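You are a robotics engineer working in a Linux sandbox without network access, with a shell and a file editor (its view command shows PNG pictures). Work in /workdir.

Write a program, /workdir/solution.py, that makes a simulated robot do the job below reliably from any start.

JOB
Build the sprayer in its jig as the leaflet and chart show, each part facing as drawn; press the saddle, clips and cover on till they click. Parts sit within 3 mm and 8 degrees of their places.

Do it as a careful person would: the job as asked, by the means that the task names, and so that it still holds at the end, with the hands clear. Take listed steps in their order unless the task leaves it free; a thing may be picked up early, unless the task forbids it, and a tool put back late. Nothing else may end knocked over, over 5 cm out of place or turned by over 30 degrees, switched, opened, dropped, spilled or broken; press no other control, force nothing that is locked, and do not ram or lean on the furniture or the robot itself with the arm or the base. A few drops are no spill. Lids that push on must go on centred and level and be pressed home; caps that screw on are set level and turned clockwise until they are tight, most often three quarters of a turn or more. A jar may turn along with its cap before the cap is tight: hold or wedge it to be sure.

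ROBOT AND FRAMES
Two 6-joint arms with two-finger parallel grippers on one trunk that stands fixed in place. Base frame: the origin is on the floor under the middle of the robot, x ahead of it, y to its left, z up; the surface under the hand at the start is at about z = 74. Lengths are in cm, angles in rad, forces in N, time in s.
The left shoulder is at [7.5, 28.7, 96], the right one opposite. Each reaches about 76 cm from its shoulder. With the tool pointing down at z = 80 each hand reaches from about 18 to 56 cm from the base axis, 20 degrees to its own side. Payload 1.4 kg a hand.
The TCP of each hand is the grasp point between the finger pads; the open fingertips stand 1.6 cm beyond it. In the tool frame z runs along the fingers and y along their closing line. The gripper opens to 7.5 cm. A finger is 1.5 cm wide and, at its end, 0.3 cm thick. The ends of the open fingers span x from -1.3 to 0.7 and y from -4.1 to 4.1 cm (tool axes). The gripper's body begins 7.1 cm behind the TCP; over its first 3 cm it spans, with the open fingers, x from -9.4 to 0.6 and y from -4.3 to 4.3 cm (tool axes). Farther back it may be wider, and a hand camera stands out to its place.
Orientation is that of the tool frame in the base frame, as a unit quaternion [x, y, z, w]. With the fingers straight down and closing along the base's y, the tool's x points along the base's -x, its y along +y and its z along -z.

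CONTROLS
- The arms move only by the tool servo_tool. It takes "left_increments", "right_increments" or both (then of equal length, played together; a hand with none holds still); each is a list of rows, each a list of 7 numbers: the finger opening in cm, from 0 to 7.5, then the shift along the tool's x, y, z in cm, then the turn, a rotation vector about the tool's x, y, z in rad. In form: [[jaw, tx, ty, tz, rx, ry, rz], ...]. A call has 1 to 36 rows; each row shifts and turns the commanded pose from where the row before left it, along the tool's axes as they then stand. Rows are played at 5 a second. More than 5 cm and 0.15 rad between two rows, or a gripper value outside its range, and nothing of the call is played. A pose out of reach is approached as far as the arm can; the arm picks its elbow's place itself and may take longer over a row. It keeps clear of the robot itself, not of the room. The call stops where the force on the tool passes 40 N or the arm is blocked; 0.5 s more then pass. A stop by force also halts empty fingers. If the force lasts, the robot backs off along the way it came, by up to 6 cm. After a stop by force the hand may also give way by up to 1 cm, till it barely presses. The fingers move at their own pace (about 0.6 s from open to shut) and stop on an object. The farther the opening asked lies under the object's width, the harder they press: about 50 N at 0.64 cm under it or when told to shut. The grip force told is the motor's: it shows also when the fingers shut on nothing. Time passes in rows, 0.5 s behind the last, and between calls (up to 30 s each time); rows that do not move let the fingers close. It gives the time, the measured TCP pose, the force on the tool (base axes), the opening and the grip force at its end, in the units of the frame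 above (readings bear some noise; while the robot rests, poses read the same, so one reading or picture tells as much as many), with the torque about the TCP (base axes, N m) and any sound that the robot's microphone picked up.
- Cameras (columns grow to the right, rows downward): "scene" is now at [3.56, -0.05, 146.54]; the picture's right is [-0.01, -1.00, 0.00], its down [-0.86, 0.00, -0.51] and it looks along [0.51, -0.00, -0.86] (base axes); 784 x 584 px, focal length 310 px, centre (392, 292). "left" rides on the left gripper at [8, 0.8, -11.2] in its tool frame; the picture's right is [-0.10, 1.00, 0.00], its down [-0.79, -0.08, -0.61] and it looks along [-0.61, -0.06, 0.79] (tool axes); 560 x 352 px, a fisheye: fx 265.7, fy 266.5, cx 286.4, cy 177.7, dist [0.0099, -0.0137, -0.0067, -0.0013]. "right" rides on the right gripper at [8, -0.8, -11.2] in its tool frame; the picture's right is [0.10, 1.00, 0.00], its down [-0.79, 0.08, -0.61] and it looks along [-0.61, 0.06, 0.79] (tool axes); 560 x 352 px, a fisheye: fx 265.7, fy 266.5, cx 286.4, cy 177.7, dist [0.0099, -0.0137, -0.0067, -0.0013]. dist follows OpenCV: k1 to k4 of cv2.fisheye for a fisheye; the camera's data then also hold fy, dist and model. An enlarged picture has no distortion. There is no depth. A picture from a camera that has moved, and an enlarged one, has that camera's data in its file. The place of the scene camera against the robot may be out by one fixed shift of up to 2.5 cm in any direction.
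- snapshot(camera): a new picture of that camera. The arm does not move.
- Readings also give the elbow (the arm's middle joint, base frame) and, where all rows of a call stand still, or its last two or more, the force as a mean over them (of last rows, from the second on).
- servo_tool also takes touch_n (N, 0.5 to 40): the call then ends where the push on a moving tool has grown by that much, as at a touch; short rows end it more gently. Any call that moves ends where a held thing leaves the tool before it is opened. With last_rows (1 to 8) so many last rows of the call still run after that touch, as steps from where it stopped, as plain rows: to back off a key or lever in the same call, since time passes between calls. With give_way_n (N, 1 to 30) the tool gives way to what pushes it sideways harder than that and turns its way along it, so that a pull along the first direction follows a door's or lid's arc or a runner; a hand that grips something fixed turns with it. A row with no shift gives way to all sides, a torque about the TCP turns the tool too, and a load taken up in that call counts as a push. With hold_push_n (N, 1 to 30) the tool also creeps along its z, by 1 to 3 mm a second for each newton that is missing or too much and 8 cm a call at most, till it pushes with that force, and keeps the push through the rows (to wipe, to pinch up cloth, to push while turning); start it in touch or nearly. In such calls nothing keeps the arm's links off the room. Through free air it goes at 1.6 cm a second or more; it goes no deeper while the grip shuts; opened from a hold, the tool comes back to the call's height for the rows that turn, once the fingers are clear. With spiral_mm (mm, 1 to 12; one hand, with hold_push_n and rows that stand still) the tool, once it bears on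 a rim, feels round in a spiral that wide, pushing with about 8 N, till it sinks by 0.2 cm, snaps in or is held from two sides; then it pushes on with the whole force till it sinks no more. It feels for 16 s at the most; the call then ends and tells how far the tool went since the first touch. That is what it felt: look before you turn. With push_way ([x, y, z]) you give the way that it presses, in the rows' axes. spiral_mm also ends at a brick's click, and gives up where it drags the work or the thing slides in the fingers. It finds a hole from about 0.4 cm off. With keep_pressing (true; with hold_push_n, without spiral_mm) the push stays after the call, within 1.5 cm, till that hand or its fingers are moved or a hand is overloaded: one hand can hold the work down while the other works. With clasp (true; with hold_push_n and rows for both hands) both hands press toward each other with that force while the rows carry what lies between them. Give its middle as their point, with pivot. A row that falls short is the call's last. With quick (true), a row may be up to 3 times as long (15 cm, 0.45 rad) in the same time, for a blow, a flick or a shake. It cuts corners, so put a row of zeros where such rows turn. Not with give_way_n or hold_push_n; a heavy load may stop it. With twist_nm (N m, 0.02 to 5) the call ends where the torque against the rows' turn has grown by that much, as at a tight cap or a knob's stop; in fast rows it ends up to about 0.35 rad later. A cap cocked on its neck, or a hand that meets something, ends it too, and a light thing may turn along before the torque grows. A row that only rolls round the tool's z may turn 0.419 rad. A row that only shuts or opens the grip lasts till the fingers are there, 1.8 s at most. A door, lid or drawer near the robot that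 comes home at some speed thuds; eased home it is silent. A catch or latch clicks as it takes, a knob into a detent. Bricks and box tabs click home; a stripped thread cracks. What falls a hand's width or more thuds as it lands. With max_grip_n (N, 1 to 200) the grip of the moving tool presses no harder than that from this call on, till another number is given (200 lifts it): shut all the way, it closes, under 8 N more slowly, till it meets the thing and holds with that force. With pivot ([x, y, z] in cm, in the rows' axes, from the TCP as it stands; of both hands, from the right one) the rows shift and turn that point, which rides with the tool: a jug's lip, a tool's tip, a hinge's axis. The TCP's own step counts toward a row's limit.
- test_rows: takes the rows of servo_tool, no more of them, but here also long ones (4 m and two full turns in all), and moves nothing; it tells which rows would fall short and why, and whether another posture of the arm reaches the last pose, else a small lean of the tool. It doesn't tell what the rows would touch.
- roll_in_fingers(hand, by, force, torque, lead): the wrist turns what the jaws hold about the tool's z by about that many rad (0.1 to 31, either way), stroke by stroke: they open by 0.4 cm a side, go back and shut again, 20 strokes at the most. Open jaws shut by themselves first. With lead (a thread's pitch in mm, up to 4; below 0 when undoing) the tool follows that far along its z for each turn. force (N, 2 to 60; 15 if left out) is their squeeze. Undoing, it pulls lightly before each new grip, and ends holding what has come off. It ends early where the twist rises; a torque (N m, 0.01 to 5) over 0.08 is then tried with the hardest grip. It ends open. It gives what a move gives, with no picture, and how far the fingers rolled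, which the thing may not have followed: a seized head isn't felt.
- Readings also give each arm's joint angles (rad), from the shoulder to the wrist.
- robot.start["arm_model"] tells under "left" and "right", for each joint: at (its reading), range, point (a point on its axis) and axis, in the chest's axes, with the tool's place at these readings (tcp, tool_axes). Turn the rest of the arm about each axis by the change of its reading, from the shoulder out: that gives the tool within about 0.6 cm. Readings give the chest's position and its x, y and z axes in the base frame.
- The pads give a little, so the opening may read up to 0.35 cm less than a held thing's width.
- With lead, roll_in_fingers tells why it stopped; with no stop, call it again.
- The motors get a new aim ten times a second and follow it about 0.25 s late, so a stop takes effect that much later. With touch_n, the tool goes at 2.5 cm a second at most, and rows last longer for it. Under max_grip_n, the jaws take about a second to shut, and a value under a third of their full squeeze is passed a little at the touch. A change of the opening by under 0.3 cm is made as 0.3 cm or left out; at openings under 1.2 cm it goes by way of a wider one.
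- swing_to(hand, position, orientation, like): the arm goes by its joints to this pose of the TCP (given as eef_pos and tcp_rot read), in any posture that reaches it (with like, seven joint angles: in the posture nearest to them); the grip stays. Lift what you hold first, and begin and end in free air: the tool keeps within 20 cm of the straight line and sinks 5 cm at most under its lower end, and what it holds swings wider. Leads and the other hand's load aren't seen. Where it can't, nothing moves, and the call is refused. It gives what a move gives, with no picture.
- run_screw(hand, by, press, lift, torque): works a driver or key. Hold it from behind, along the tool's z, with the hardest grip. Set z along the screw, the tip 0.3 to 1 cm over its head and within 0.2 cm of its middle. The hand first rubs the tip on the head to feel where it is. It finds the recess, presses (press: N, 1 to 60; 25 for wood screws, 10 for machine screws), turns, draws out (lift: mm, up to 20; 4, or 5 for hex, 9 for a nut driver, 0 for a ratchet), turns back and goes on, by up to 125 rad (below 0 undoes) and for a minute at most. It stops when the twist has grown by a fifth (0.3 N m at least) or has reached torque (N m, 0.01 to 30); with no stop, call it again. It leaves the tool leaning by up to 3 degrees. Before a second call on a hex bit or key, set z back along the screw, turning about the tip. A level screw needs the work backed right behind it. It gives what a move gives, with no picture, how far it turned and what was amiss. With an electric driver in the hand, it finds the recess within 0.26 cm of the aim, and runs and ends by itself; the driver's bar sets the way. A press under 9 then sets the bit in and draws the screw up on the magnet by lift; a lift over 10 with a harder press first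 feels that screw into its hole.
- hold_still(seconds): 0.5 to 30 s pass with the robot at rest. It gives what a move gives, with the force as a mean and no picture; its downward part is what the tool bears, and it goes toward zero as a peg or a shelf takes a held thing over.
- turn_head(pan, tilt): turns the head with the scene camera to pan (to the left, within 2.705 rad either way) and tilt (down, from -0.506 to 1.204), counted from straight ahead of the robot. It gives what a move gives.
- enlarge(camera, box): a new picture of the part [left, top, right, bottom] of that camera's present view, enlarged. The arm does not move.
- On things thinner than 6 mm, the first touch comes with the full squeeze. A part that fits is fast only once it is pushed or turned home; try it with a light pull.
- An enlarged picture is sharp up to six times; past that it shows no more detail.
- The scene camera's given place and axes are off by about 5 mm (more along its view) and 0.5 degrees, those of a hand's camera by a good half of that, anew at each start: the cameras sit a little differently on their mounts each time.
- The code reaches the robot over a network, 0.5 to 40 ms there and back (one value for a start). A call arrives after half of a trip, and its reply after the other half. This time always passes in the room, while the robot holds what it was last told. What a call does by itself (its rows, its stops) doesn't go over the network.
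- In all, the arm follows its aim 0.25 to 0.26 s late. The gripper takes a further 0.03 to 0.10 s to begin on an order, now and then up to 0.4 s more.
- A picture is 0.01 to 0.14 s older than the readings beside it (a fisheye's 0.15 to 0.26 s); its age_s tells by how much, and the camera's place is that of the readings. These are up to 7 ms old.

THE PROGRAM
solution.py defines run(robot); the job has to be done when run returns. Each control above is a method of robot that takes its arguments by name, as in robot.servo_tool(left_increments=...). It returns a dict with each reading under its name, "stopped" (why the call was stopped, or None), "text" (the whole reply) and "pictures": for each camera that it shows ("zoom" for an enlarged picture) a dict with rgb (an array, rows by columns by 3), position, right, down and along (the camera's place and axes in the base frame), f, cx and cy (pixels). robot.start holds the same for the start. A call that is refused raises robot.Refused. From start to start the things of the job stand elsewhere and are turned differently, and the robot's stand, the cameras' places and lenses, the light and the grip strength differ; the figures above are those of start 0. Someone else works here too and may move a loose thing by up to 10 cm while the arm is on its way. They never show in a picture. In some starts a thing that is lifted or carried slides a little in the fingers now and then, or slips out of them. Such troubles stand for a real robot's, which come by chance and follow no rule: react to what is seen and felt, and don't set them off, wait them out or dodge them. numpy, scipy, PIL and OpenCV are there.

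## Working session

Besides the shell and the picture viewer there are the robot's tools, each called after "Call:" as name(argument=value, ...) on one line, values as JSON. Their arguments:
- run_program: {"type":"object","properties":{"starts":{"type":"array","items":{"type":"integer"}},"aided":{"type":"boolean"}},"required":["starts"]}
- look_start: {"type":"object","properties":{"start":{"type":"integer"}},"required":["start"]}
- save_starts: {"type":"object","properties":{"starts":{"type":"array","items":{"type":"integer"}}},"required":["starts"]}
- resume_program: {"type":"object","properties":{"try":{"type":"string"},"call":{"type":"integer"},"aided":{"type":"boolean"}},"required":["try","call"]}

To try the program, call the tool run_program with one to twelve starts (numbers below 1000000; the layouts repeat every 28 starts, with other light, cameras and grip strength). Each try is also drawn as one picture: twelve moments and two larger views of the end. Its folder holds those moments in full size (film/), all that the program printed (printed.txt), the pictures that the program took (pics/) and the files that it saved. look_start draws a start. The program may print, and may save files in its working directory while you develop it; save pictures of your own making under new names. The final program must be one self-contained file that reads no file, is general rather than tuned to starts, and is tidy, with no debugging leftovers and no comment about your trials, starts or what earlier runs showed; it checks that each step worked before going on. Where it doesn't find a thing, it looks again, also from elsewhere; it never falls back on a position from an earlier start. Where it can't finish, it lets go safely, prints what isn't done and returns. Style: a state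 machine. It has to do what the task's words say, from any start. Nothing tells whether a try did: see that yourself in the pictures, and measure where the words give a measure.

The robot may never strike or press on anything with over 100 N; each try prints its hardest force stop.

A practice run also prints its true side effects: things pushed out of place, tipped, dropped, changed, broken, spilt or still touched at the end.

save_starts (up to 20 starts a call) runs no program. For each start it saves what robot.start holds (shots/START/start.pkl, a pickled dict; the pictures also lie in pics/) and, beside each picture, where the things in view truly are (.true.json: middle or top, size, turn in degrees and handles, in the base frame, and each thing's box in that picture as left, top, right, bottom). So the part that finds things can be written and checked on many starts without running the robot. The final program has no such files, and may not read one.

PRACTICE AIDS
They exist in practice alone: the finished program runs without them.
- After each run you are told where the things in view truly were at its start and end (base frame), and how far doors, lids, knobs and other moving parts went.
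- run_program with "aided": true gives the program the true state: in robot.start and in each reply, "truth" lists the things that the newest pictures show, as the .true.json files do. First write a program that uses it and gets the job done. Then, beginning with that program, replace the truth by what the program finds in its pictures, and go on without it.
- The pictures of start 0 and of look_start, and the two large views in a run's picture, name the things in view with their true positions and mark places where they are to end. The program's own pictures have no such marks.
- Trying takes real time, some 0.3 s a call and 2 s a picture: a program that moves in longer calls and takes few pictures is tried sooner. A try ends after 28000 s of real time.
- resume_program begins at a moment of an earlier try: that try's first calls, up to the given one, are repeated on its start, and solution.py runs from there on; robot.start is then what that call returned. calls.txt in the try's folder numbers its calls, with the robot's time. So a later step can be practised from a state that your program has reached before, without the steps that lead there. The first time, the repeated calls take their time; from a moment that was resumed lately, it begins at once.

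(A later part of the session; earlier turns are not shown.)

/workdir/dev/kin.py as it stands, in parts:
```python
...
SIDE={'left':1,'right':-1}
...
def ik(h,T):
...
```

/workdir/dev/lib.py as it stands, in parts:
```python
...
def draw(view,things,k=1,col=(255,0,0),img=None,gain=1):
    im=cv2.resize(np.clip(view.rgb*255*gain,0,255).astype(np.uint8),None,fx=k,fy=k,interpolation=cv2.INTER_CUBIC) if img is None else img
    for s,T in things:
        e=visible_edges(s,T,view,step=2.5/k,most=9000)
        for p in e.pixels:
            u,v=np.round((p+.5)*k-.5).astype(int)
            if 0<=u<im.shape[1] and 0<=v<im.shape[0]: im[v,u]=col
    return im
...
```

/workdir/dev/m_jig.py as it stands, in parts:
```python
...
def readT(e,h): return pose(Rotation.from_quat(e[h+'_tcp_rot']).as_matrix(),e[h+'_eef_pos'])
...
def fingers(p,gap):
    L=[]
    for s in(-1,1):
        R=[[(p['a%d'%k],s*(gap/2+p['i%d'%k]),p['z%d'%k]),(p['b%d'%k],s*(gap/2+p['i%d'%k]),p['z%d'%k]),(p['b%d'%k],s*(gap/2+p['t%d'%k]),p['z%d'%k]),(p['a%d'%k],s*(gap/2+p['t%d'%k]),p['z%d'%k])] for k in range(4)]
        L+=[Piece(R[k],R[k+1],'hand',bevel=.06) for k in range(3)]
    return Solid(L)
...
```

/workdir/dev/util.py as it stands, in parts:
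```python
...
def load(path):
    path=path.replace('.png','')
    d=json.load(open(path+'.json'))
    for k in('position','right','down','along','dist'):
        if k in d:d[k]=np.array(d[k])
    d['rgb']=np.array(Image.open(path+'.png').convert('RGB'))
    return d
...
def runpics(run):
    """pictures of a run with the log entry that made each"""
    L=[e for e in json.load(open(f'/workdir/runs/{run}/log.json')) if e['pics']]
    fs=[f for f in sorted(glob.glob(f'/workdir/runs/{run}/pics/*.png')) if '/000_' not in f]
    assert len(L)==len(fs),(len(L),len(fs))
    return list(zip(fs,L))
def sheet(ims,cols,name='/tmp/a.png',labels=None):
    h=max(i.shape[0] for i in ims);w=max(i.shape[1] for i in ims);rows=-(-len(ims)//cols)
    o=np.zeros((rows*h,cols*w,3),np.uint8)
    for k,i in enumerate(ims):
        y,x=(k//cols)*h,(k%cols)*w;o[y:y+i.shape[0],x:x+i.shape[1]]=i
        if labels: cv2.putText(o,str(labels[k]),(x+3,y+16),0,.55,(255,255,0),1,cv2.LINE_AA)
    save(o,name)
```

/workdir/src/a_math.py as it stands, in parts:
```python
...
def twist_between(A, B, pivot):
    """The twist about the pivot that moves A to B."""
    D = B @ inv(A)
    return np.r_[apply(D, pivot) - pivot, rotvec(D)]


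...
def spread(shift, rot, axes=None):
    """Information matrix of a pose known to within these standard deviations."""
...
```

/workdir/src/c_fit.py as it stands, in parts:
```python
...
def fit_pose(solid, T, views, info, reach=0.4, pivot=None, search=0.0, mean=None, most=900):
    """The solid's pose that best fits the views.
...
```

View /workdir/start0/pics/000_scene.png

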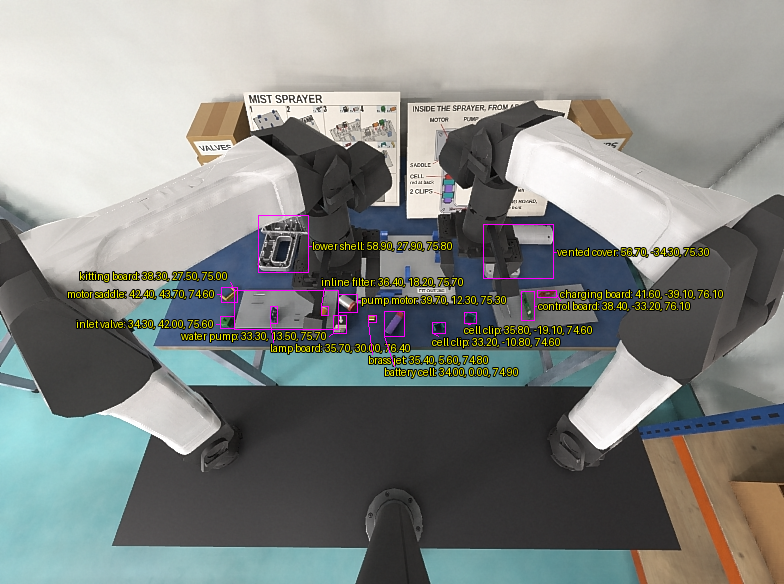

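```bash
cd /workdir/dev; python -c "
from util import *
P=runpics('007_start17')
for i,(f,e) in enumerate(P): print(i,e['tag'],end='; ')
print()
P2=runpics('008_start0')
for i,(f,e) in enumerate(P2): print(i,e['tag'],end='; ')
sheet([load(P[i][0])['rgb'] for i in (3,67,68,69)],2)
"; cat e2.py e3.py
```

```text
0 None; 1 s_shell; 2 s_jig; 3 s_cover; 4 barrel; 5 barrel; 6 barrel; 7 barrel; 8 barrel; 9 barrel; 10 barrel; 11 barrel; 12 barrel; 13 barrel; 14 barrel; 15 barrel; 16 handle; 17 handle; 18 handle; 19 handle; 20 handle; 21 handle; 22 pump motor; 23 pump motor; 24 pump motor; 25 pump motor; 26 inline filter; 27 inline filter; 28 inline filter; 29 inline filter; 30 lamp board; 31 lamp board; 32 lamp board; 33 lamp board; 34 inlet valve; 35 inlet valve; 36 inlet valve; 37 inlet valve; 38 brass jet; 39 brass jet; 40 brass jet; 41 water pump; 42 water pump; 43 water pump; 44 motor saddle; 45 motor saddle; 46 motor saddle; 47 battery cell; 48 battery cell; 49 battery cell; 50 battery cell; 51 cell clip; 52 cell clip; 53 cell clip; 54 cell clip; 55 control board; 56 control board; 57 control board; 58 control board; 59 charging board; 60 charging board; 61 charging board; 62 charging board; 63 trigger switch; 64 trigger switch; 65 trigger switch; 66 trigger switch; 67 cover; 68 cover; 69 cover; 70 chart; 
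0 None; 1 s_jig; 2 grip; 3 tip; 4 own; 5 grip; 6 tip; 7 own; 8 grip; 9 tip; 10 grip; 11 tip; 12 grip; 13 tip; 14 own; 15 grip; 16 tip; 17 own; 18 grip; 19 tip; 20 grip; 21 tip; 22 jig; 23 jig; 24 jig; 25 jig; 26 jig; 27 jig; 28 jig; 29 jig; 30 jig; 31 jig; 32 jig; 33 jig; 34 jig; 35 jig; 36 jig; 37 jig; 38 jig; 39 jig; 40 jig; 41 jig; 42 jig; 43 jig; 44 jig; 45 jig; 46 jig; 47 jig; 48 jig; 49 jig; 50 jig; 51 jig; 52 jig; 53 jig; def run(robot):
    x=X(robot);t0=time.time()
    x.go('right',tool([24,-58,100]))
    x.go('left',tool([24,58,100]))
    r=x.call('turn_head',pan=0,tilt=1.0)
    x.zoom_at('scene',[54,27,76],5.5,'s_shell');x.zoom_at('scene',[48,0,75],5,'s_jig');x.zoom_at('scene',[54,-30,76],5.5,'s_cover')
    tr={}
    for t in x.log[-4]['truth']: tr.setdefault(t['name'],np.array(t['centre']))
    def views(h,P,L,widths,tag,Q=None):
        for off,yaw,tilt,side in L:
            T=at(P,off,yaw,tilt,side)
            if not ok(h,T): print('skip',tag,yaw,tilt,ik(h,T)[1:]);continue
            x.go(h,T,pad=2,lift=3,quiet=True)
            for q,w in zip(Q or [P],widths): x.zoom_at(h,q,w,tag)
    o=[4,0,7]
    B=[[57.4,32.5,76],[57.4,21.5,76]]
    views('left',[57.4,27,76],[([7,0,8],0,0,0),([6,0,9],0,10,0),([3,0,7],0,22,0)],[13,13],'barrel',B)
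    for b in B: views('left',b,[([3,0,7],-85,0,15),([3,0,7],85,0,-15),([-1,0,7],-85,0,15),([-1,0,7],85,0,-15),([0,0,6.5],0,25,0)],[12],'barrel')
    Hh=[[51,32,76],[45.5,32,76]]
    views('left',[48,32,76],[([7.5,0,7],0,0,0),([0,0,7],0,10,0),([1,0,7],-95,0,0),([1,0,7],95,0,0)],[12,12],'handle',Hh)
    for n in ('pump motor','inline filter','lamp board','inlet valve','brass jet','water pump'):
        P=tr[n];a=np.degrees(math.atan2(P[1]-30,P[0]-6))
        views('left',P,[([6,0,7],a,0,0),([0,0,6.5],a-100,10,0),([0,0,6.5],a+100,10,0),([0,0,6.5],a,18,0)],[8],n)
    x.go('left',tool([24,58,100]),lift=3)
    for n in ('motor saddle','battery cell','cell clip','control board','charging board','trigger switch'):
        P=tr[n];a=np.degrees(math.atan2(P[1]+30,P[0]-6))
        views('right',P,[([6,0,7],a,0,0),([0,0,6.5],a-100,10,0),([0,0,6.5],a+100,10,0),([0,0,6.5],a,18,0)],[11 if n in('battery cell','control board') else 8],n)
    views('right',tr['vented cover'],[([5,0,14],0,5,0),([0,0,11],-85,0,15),([0,0,11],85,0,-15),([0,0,11],0,25,0)],[30],'cover')
    x.go('right',tool([52,-22,98],0,35),pad=2,lift=2)
    x.call('snapshot','chart',camera='right')
    print('real',time.time()-t0)
def run(robot):
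    x=X(robot);t0=time.time()
    x.go('right',tool([24,-58,100]))
    x.go('left',tool([24,58,100]))
    r=x.call('turn_head',pan=0,tilt=1.0)
    x.zoom_at('scene',[53,-3,75],5,'s_jig')
    x.go('right',tool([42,-14,92],75,45),pad=2,jaw=7.5)
    for yaw,tilt,side,jaw in [(-10,0,0,7.5),(-10,0,0,0),(-100,0,0,7.5),(-100,0,0,0),(80,0,0,7.5),(80,0,0,2.5),(-55,0,0,2.5),(35,0,0,2.5)]:
        T=tool([43,6,92],yaw,tilt,side)
        if not ok('left',T):print('skip',yaw);continue
        x.go('left',T,pad=4,jaw=jaw)
        x.zoom_at('right',[43,6,99],32,'grip')
        x.zoom_at('right',[43,6,93],10,'tip')
        if yaw in(-10,80): x.zoom_at('left',[43,6,92],12,'own')
    x.go('right',tool([24,-58,100]),lift=3)
    rng=np.random.default_rng(0)
    for h in('left','right'):
        n=0
        while n<16:
            P=np.array([rng.uniform(46,62),rng.uniform(-10,4),76])
            T=at(P,[rng.uniform(-1,3),0,rng.uniform(7,12)],rng.uniform(-130,130),rng.uniform(0,45),0,-SIDE[h]*rng.uniform(-10,70))
            if not ok(h,T) or (T@CAM(h))[2,3]<86 or T[2,3]<84:continue
            n+=1;x.go(h,T,pad=2,lift=4,quiet=True,jaw=7.5);x.zoom_at(h,P,26,'jig')
        x.go(h,tool([24,58*SIDE[h],100]),lift=3)
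    print('real',time.time()-t0)
```

View /tmp/a.png

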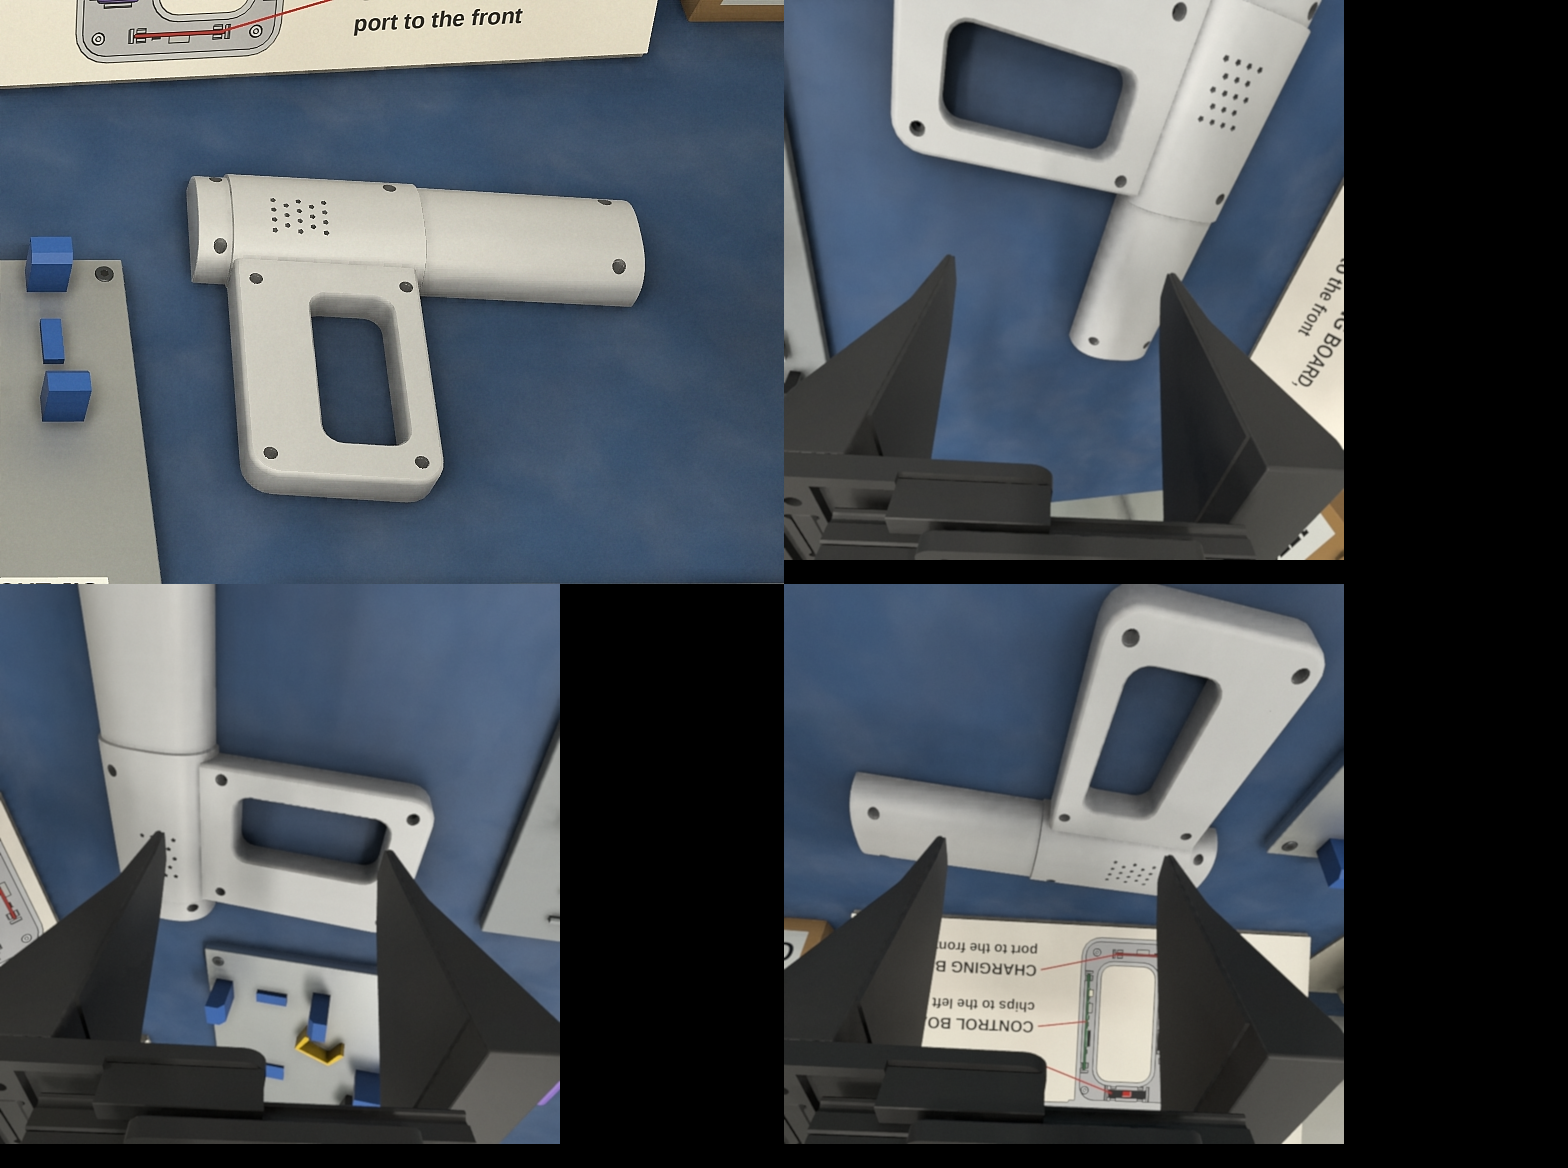

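```bash
cd /workdir/dev; python -c "
from util import *
P2=runpics('008_start0')
sheet([cv2.resize(load(P2[i][0])['rgb'],(480,480)) for i in (2,5,8,10,12,15,18,20)],4,labels=(2,5,8,10,12,15,18,20))
sheet([cv2.resize(load(P2[i][0])['rgb'],(400,400)) for i in (3,6,9,11,13,16,19,21,4,7,14,17)],4,'/tmp/b.png',labels=(3,6,9,11,13,16,19,21,4,7,14,17))
"
```

```text
(no output)
```

View /tmp/a.png

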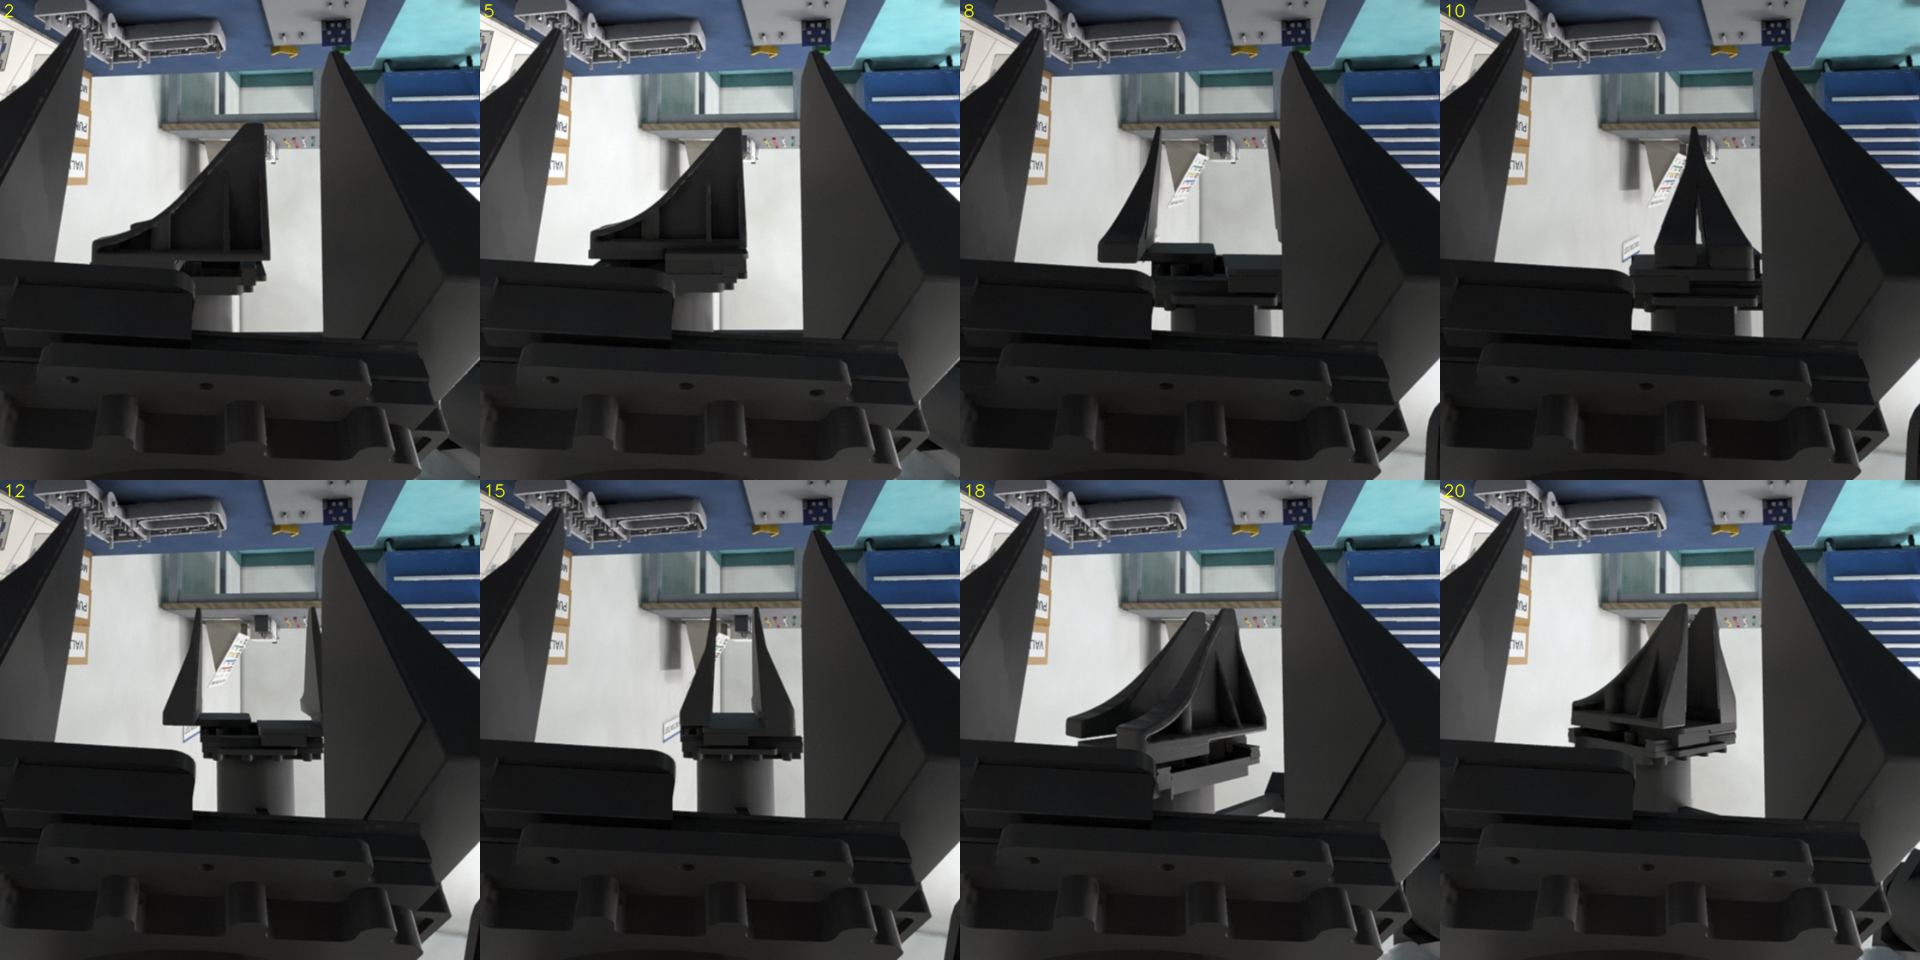

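View /tmp/b.png

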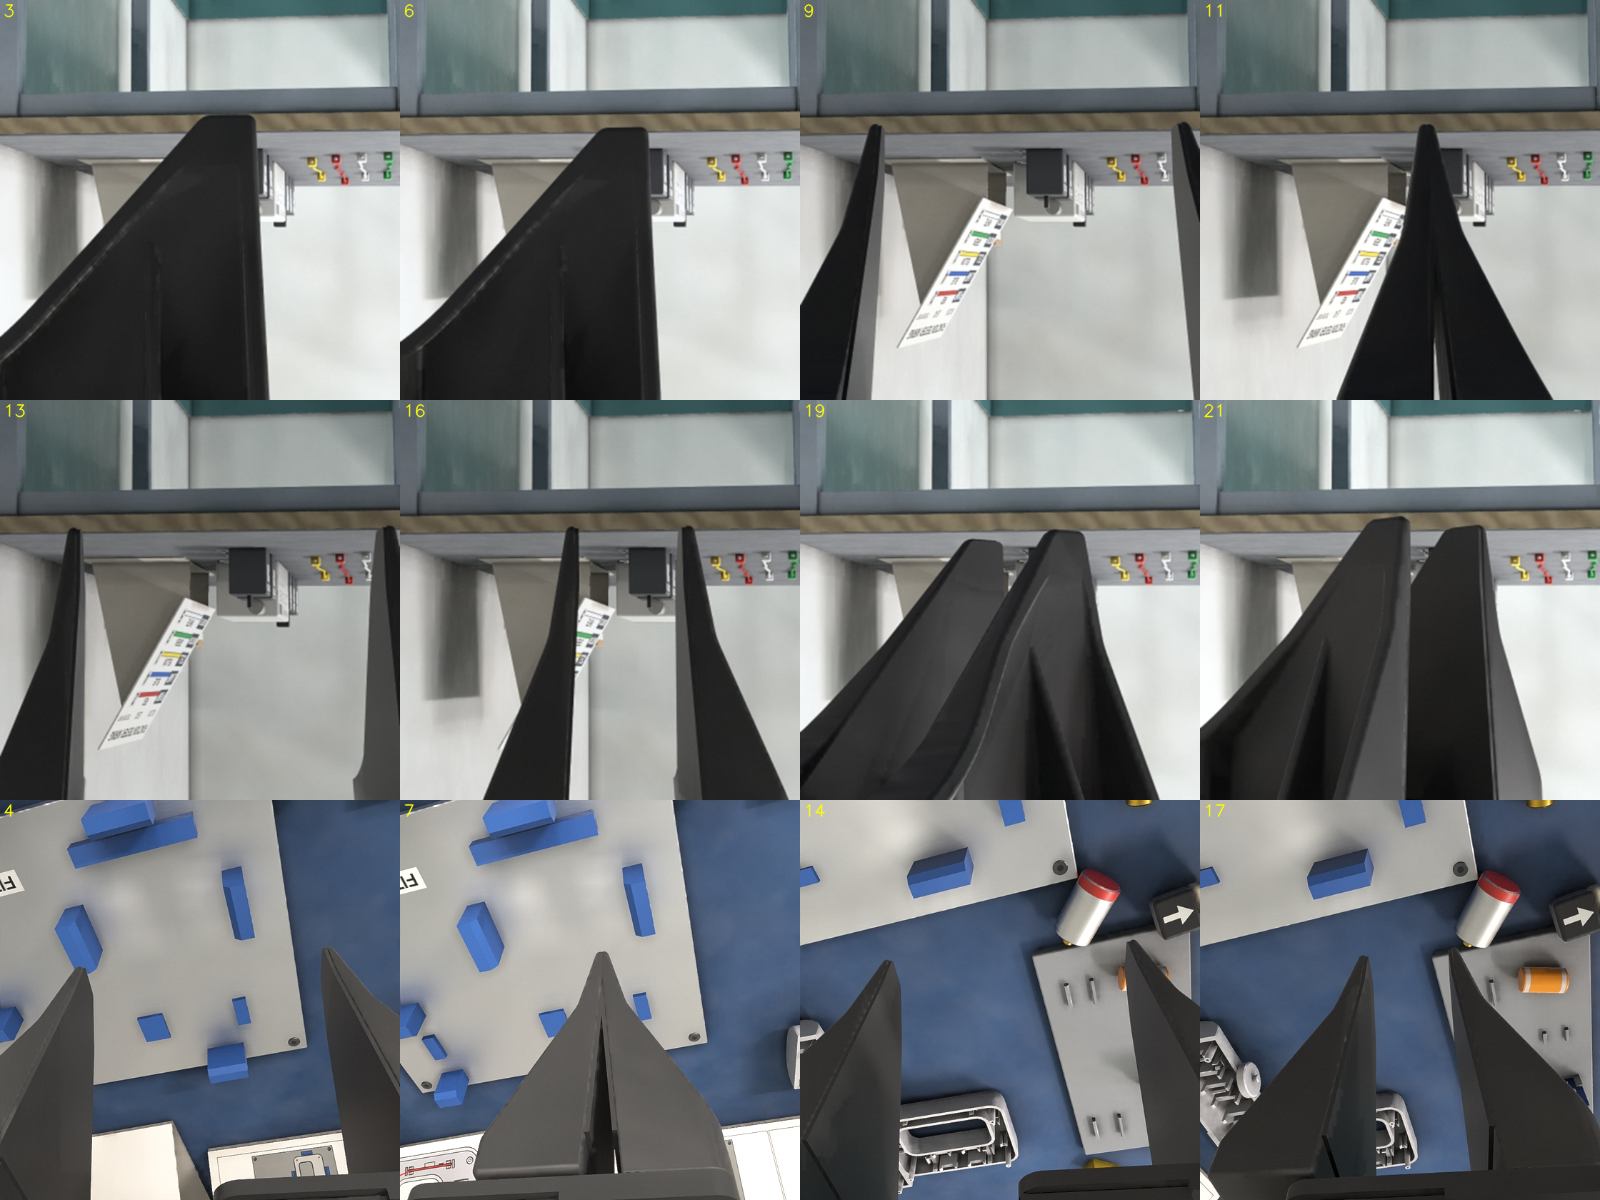

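```bash
cd /workdir/dev; cat > m_fing.py <<'E'
from m_jig import *
P=runpics('008_start0')
FG2=dict(z0=1.6,z1=-.9,z2=-4.,z3=-7.1,a0=-.42,a1=-2.0,a2=-4.2,a3=-7.,b0=.55,b1=.6,b2=.6,b3=.6,t0=.27,t1=.55,t2=1.4,t3=2.4,i0=0.,i1=0.,i2=0.1,i3=.2)
obs=[];gaps=[];own=[]
for i,(fn,e) in enumerate(P):
    if e['tag'] not in('grip','tip','own'):continue
    v=V(fn);H=readT(e,'left');g=e['left_finger_gap'];F=fingers(FG2,g)
    if e['tag']=='own': f=fit_pose(F,H,[v],spread(.15,.006),reach=.3,pivot=H[:3,3])
    else:
        f=fit_pose(F,H,[v],spread(1,.05),reach=.6,pivot=H[:3,3],search=2)
    print(i,e['tag'],g,round(f.score,2),twist_between(H,f.T,H[:3,3]))
    obs.append([v,f.T,spread(1,.05) if e['tag']!='own' else spread(.15,.006),f.T if e['tag']!='own' else H,g,e['tag'],H])
pickle.dump(obs,open('/tmp/fing.pkl','wb'))
sheet([cv2.resize(draw(o[0],[(fingers(FG2,o[4]),o[1])],gain=1.5),(380,380),interpolation=cv2.INTER_AREA) for o in obs],5)
E
python m_fing.py
python - <<'E'
import sys;sys.path.insert(0,'/workdir/dev')
from kin import *
import json
for run in('007_start17','008_start0'):
  L=json.load(open(f'/workdir/runs/{run}/log.json'))
  for h in SIDE:
    rows=[];prev=None
    for e in L:
        if e['name']!='servo_tool':continue
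        qc=ik(h,np.array(e['cmd'][h]))[0];q=np.array(e[h+'_joint angles'])[[0,1,3,4,5,6]]
        if prev is not None and np.abs(qc-prev).max()>1e-3: rows.append(np.r_[q-qc,qc-prev,qc])
        prev=qc
    R=np.array(rows);print(run,h,len(R))
    for j in range(6):
        s=np.sign(R[:,6+j]);m=np.abs(R[:,6+j])>.08
        print(' j',j,'up: %.4f sd %.4f'%(R[m&(s>0),j].mean(),R[m&(s>0),j].std()),' down: %.4f sd %.4f'%(R[m&(s<0),j].mean(),R[m&(s<0),j].std()),'range',R[:,j].min().round(4),R[:,j].max().round(4))
E
```

```text
2 grip 7.5 0.68 [-0.461  0.189  0.256  0.066  0.044 -0.02 ]
3 tip 7.5 0.54 [-0.307  1.976  0.22  -0.004  0.018  0.017]
4 own 7.5 0.54 [-0.005  0.113 -0.625  0.008  0.003 -0.004]
5 grip 0.0 0.64 [-0.958 -0.313 -0.023  0.005  0.053  0.018]
6 tip 0.0 0.52 [-0.542  0.57   0.381 -0.042  0.013  0.024]
7 own 0.0 0.28 [-0.041  0.077 -0.048 -0.006 -0.001 -0.001]
8 grip 7.46 0.47 [-0.714 -0.423  1.019  0.071  0.038 -0.009]
9 tip 7.46 0.54 [-0.763 -0.904  1.167  0.03   0.042 -0.015]
10 grip 0.0 0.55 [-0.888 -0.316  0.417  0.037  0.002 -0.001]
11 tip 0.0 0.32 [-0.697  0.712  0.519  0.063  0.004 -0.024]
12 grip 7.46 0.57 [-0.581  0.237  0.371  0.004 -0.006 -0.003]
13 tip 7.46 0.6 [-0.747 -1.055  0.854  0.028 -0.027 -0.002]
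14 own 7.46 0.61 [-0.032 -0.115 -0.667 -0.008  0.005  0.001]
15 grip 2.53 0.66 [-0.686 -0.879  0.378  0.032 -0.036  0.054]
16 tip 2.53 0.43 [-0.57  -0.134  0.044 -0.002 -0.041  0.049]
17 own 2.53 0.42 [-0.067 -0.276 -0.038 -0.002 -0.002 -0.   ]
18 grip 2.53 0.61 [-0.679  1.     0.029  0.069  0.007  0.041]
19 tip 2.53 0.4 [-0.739  0.092  0.192  0.045  0.018  0.068]
20 grip 2.53 0.74 [-0.375  1.548  0.306 -0.011  0.024 -0.072]
21 tip 2.53 0.7 [-0.464 -0.088  0.707 -0.009  0.046  0.   ]
007_start17 left 38
 j 0 up: -0.0012 sd 0.0026  down: 0.0013 sd 0.0038 range -0.0055 0.0078
 j 1 up: -0.0055 sd 0.0055  down: 0.0023 sd 0.0046 range -0.0173 0.0081
 j 2 up: -0.0048 sd 0.0033  down: 0.0044 sd 0.0082 range -0.0129 0.0215
 j 3 up: -0.0035 sd 0.0067  down: 0.0074 sd 0.0035 range -0.0119 0.0125
 j 4 up: -0.0020 sd 0.0017  down: 0.0041 sd 0.0029 range -0.0063 0.0122
 j 5 up: -0.0058 sd 0.0028  down: 0.0034 sd 0.0029 range -0.0102 0.009
007_start17 right 27
 j 0 up: -0.0041 sd 0.0047  down: -0.0047 sd 0.0015 range -0.0103 0.0019
 j 1 up: -0.0074 sd 0.0035  down: 0.0025 sd 0.0066 range -0.0122 0.0147
 j 2 up: -0.0037 sd 0.0029  down: 0.0028 sd 0.0054 range -0.0112 0.0088
 j 3 up: -0.0011 sd 0.0042  down: 0.0065 sd 0.0042 range -0.0067 0.0129
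 j 4 up: -0.0056 sd 0.0024  down: 0.0042 sd 0.0022 range -0.0108 0.0083
 j 5 up: -0.0038 sd 0.0023  down: 0.0046 sd 0.0035 range -0.007 0.01
008_start0 left 23
 j 0 up: -0.0023 sd 0.0014  down: 0.0015 sd 0.0012 range -0.005 0.0041
 j 1 up: -0.0087 sd 0.0040  down: 0.0056 sd 0.0048 range -0.0168 0.0102
 j 2 up: -0.0038 sd 0.0028  down: 0.0070 sd 0.0084 range -0.0092 0.0258
 j 3 up: -0.0040 sd 0.0050  down: 0.0041 sd 0.0034 range -0.0155 0.0097
 j 4 up: -0.0037 sd 0.0023  down: 0.0044 sd 0.0023 range -0.0059 0.0122
 j 5 up: -0.0027 sd 0.0028  down: 0.0045 sd 0.0025 range -0.0071 0.0072
008_start0 right 19
 j 0 up: -0.0035 sd 0.0011  down: 0.0001 sd 0.0011 range -0.0053 0.0019
 j 1 up: -0.0024 sd 0.0055  down: 0.0081 sd 0.0034 range -0.008 0.014
 j 2 up: -0.0046 sd 0.0082  down: -0.0044 sd 0.0100 range -0.028 0.0085
 j 3 up: 0.0001 sd 0.0049  down: 0.0045 sd 0.0036 range -0.0059 0.011
 j 4 up: -0.0064 sd 0.0028  down: 0.0028 sd 0.0015 range -0.0116 0.0061
 j 5 up: -0.0038 sd 0.0015  down: 0.0050 sd 0.0017 range -0.006 0.0079
```

View /tmp/a.png

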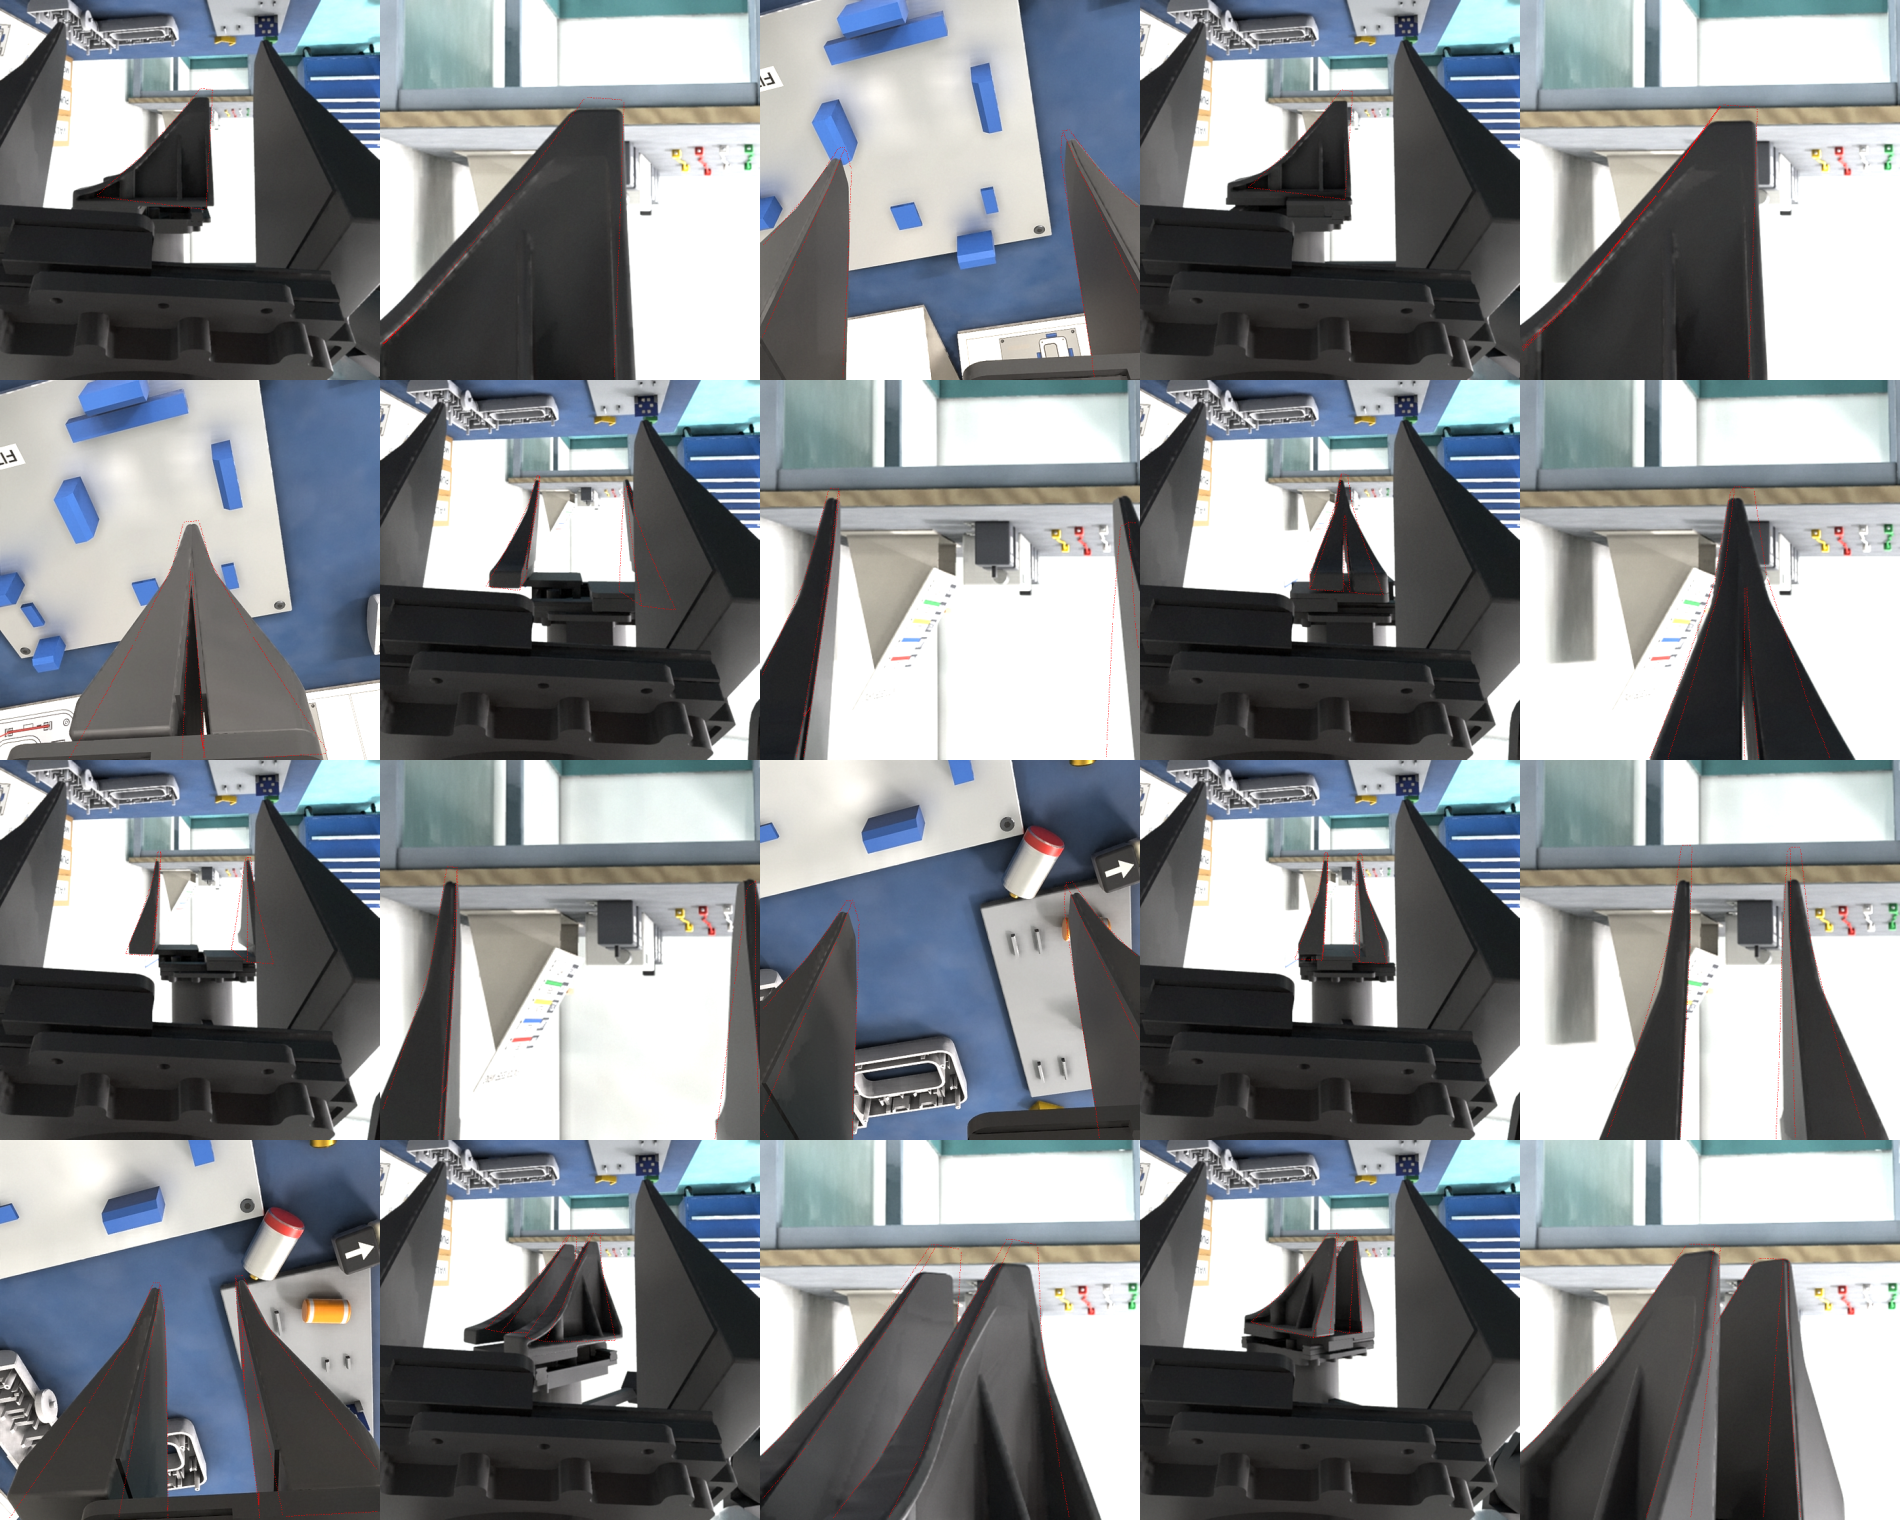

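```bash
cd /workdir/dev; python - <<'E'
from util import *
import glob,pickle
np.set_printoptions(precision=2,suppress=True,linewidth=170)
for s in range(20):
    f=glob.glob(f'../shots/{s}/pics/*scene*.true.json')[0]
    t=json.load(open(f));t=t if isinstance(t,list) else t.get('things',t)
    if s==0: print(t[0])
    d=pickle.load(open(f'../shots/{s}/start.pkl','rb'));p=d['pictures']['scene']
    C=np.array([x['centre'] for x in t]);rel=C-[3.5,0,146.5]
    al=np.array([np.cos(1),0,-np.sin(1)]);dn=np.array([-np.sin(1),0,-np.cos(1)])
    u=-rel[:,1]/(rel@al);v=rel@dn/(rel@al)
    print(s,len(t),'u',u.min().round(2),u.max().round(2),'v',v.min().round(2),v.max().round(2),'f',round(p['f']),np.array(p['position']),[x['centre'][2] for x in t if 'kitting' in x['name']],d['chest position'])
E
cat /workdir/runs/005_start11/calls.txt | head; ls /workdir/runs/005_start11 /workdir/runs/005_start11/pics; cat /workdir/runs/005_start11/pics/003*.json
```

```text
{'name': 'lower shell', 'centre': [58.9, 27.9, 75.8], 'size': [22.2, 18.5, 4.1], 'yaw': -93.0, 'tilt': 2, 'foot_top_z': [73.3, 78.3], 'box': [258, 215, 308, 272]}
0 16 u -0.55 0.49 v -0.09 0.18 f 310 [  3.56  -0.05 146.54] [75.0] [-0.01, 0.0, 95.99]
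1 16 u -0.59 0.54 v -0.1 0.22 f 334 [  3.66   0.06 146.64] [75.0] [-0.01, 0.0, 95.99]
2 16 u -0.64 0.45 v -0.12 0.15 f 331 [  4.26   0.65 147.26] [75.0] [0.0, 0.02, 96.01]
3 16 u -0.5 0.73 v -0.13 0.27 f 353 [  3.35  -0.82 146.4 ] [75.0] [-0.02, -0.01, 96.0]
4 16 u -0.7 0.54 v -0.13 0.16 f 405 [  3.82   0.69 146.82] [75.0] [0.01, -0.0, 95.99]
5 16 u -0.64 0.64 v -0.11 0.22 f 371 [  4.65   0.06 147.68] [75.0] [-0.0, -0.01, 96.0]
6 16 u -0.6 0.57 v -0.12 0.28 f 309 [  3.17   0.54 146.22] [75.0] [-0.0, -0.01, 96.0]
7 16 u -0.71 0.52 v -0.15 0.18 f 323 [  4.44   0.8  147.47] [75.0] [0.0, 0.0, 96.0]
8 16 u -0.71 0.5 v -0.09 0.23 f 303 [  3.38   0.79 146.42] [75.0] [0.01, -0.0, 95.99]
9 16 u -0.65 0.5 v -0.19 0.17 f 353 [  4.7    0.28 147.74] [75.0] [0.01, -0.0, 96.0]
10 16 u -0.7 0.45 v -0.15 0.16 f 305 [  3.72   0.82 146.73] [75.0] [-0.0, 0.0, 95.98]
11 16 u -0.57 0.43 v -0.19 0.09 f 372 [  4.78   1.97 148.08] [75.0] [0.0, -0.01, 96.0]
12 16 u -0.64 0.56 v -0.15 0.12 f 332 [  4.22   0.73 147.23] [75.0] [0.0, 0.0, 96.0]
13 16 u -0.63 0.63 v -0.16 0.18 f 367 [  3.84   0.26 146.81] [75.0] [0.01, -0.01, 95.99]
14 16 u -0.59 0.45 v -0.11 0.25 f 404 [  3.39   0.9  146.45] [75.0] [0.0, -0.01, 96.0]
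15 16 u -0.49 0.62 v -0.18 0.11 f 307 [  4.7    0.67 147.75] [75.0] [0.0, -0.01, 95.97]
16 16 u -0.58 0.64 v -0.21 0.06 f 393 [  3.41   0.12 146.41] [75.0] [-0.01, -0.02, 95.98]
17 16 u -0.56 0.64 v -0.03 0.25 f 313 [  2.     0.6  145.36] [75.0] [-0.01, -0.01, 95.99]
18 16 u -0.7 0.35 v -0.16 0.16 f 350 [  4.36  -0.46 147.35] [75.0] [-0.02, 0.01, 96.0]
19 16 u -0.63 0.34 v -0.16 0.2 f 386 [  4.23   0.73 147.23] [75.0] [-0.02, -0.01, 96.01]
1 3.0 s servo_tool
2 4.2 s turn_head
3 4.2 s snapshot
4 4.3 s enlarge
5 4.3 s enlarge
6 4.4 s enlarge
/workdir/runs/005_start11:
calls.txt
film
film.png
pics
printed.txt
solution.py
truth.json

/workdir/runs/005_start11/pics:
000_left.json
000_left.png
000_right.json
000_right.png
000_scene.json
000_scene.png
003_scene.json
003_scene.png
004_zoom.json
004_zoom.png
005_zoom.json
005_zoom.png
006_zoom.json
006_zoom.png
{"position": [3.9, 0.0, 146.86], "right": [-0.0003, -1.0, 0.0], "down": [-0.8421, 0.0003, -0.5393], "along": [0.5393, -0.0002, -0.8421], "f": 372.2, "cx": 392.0, "cy": 292.0, "age_s": 0.098}
```

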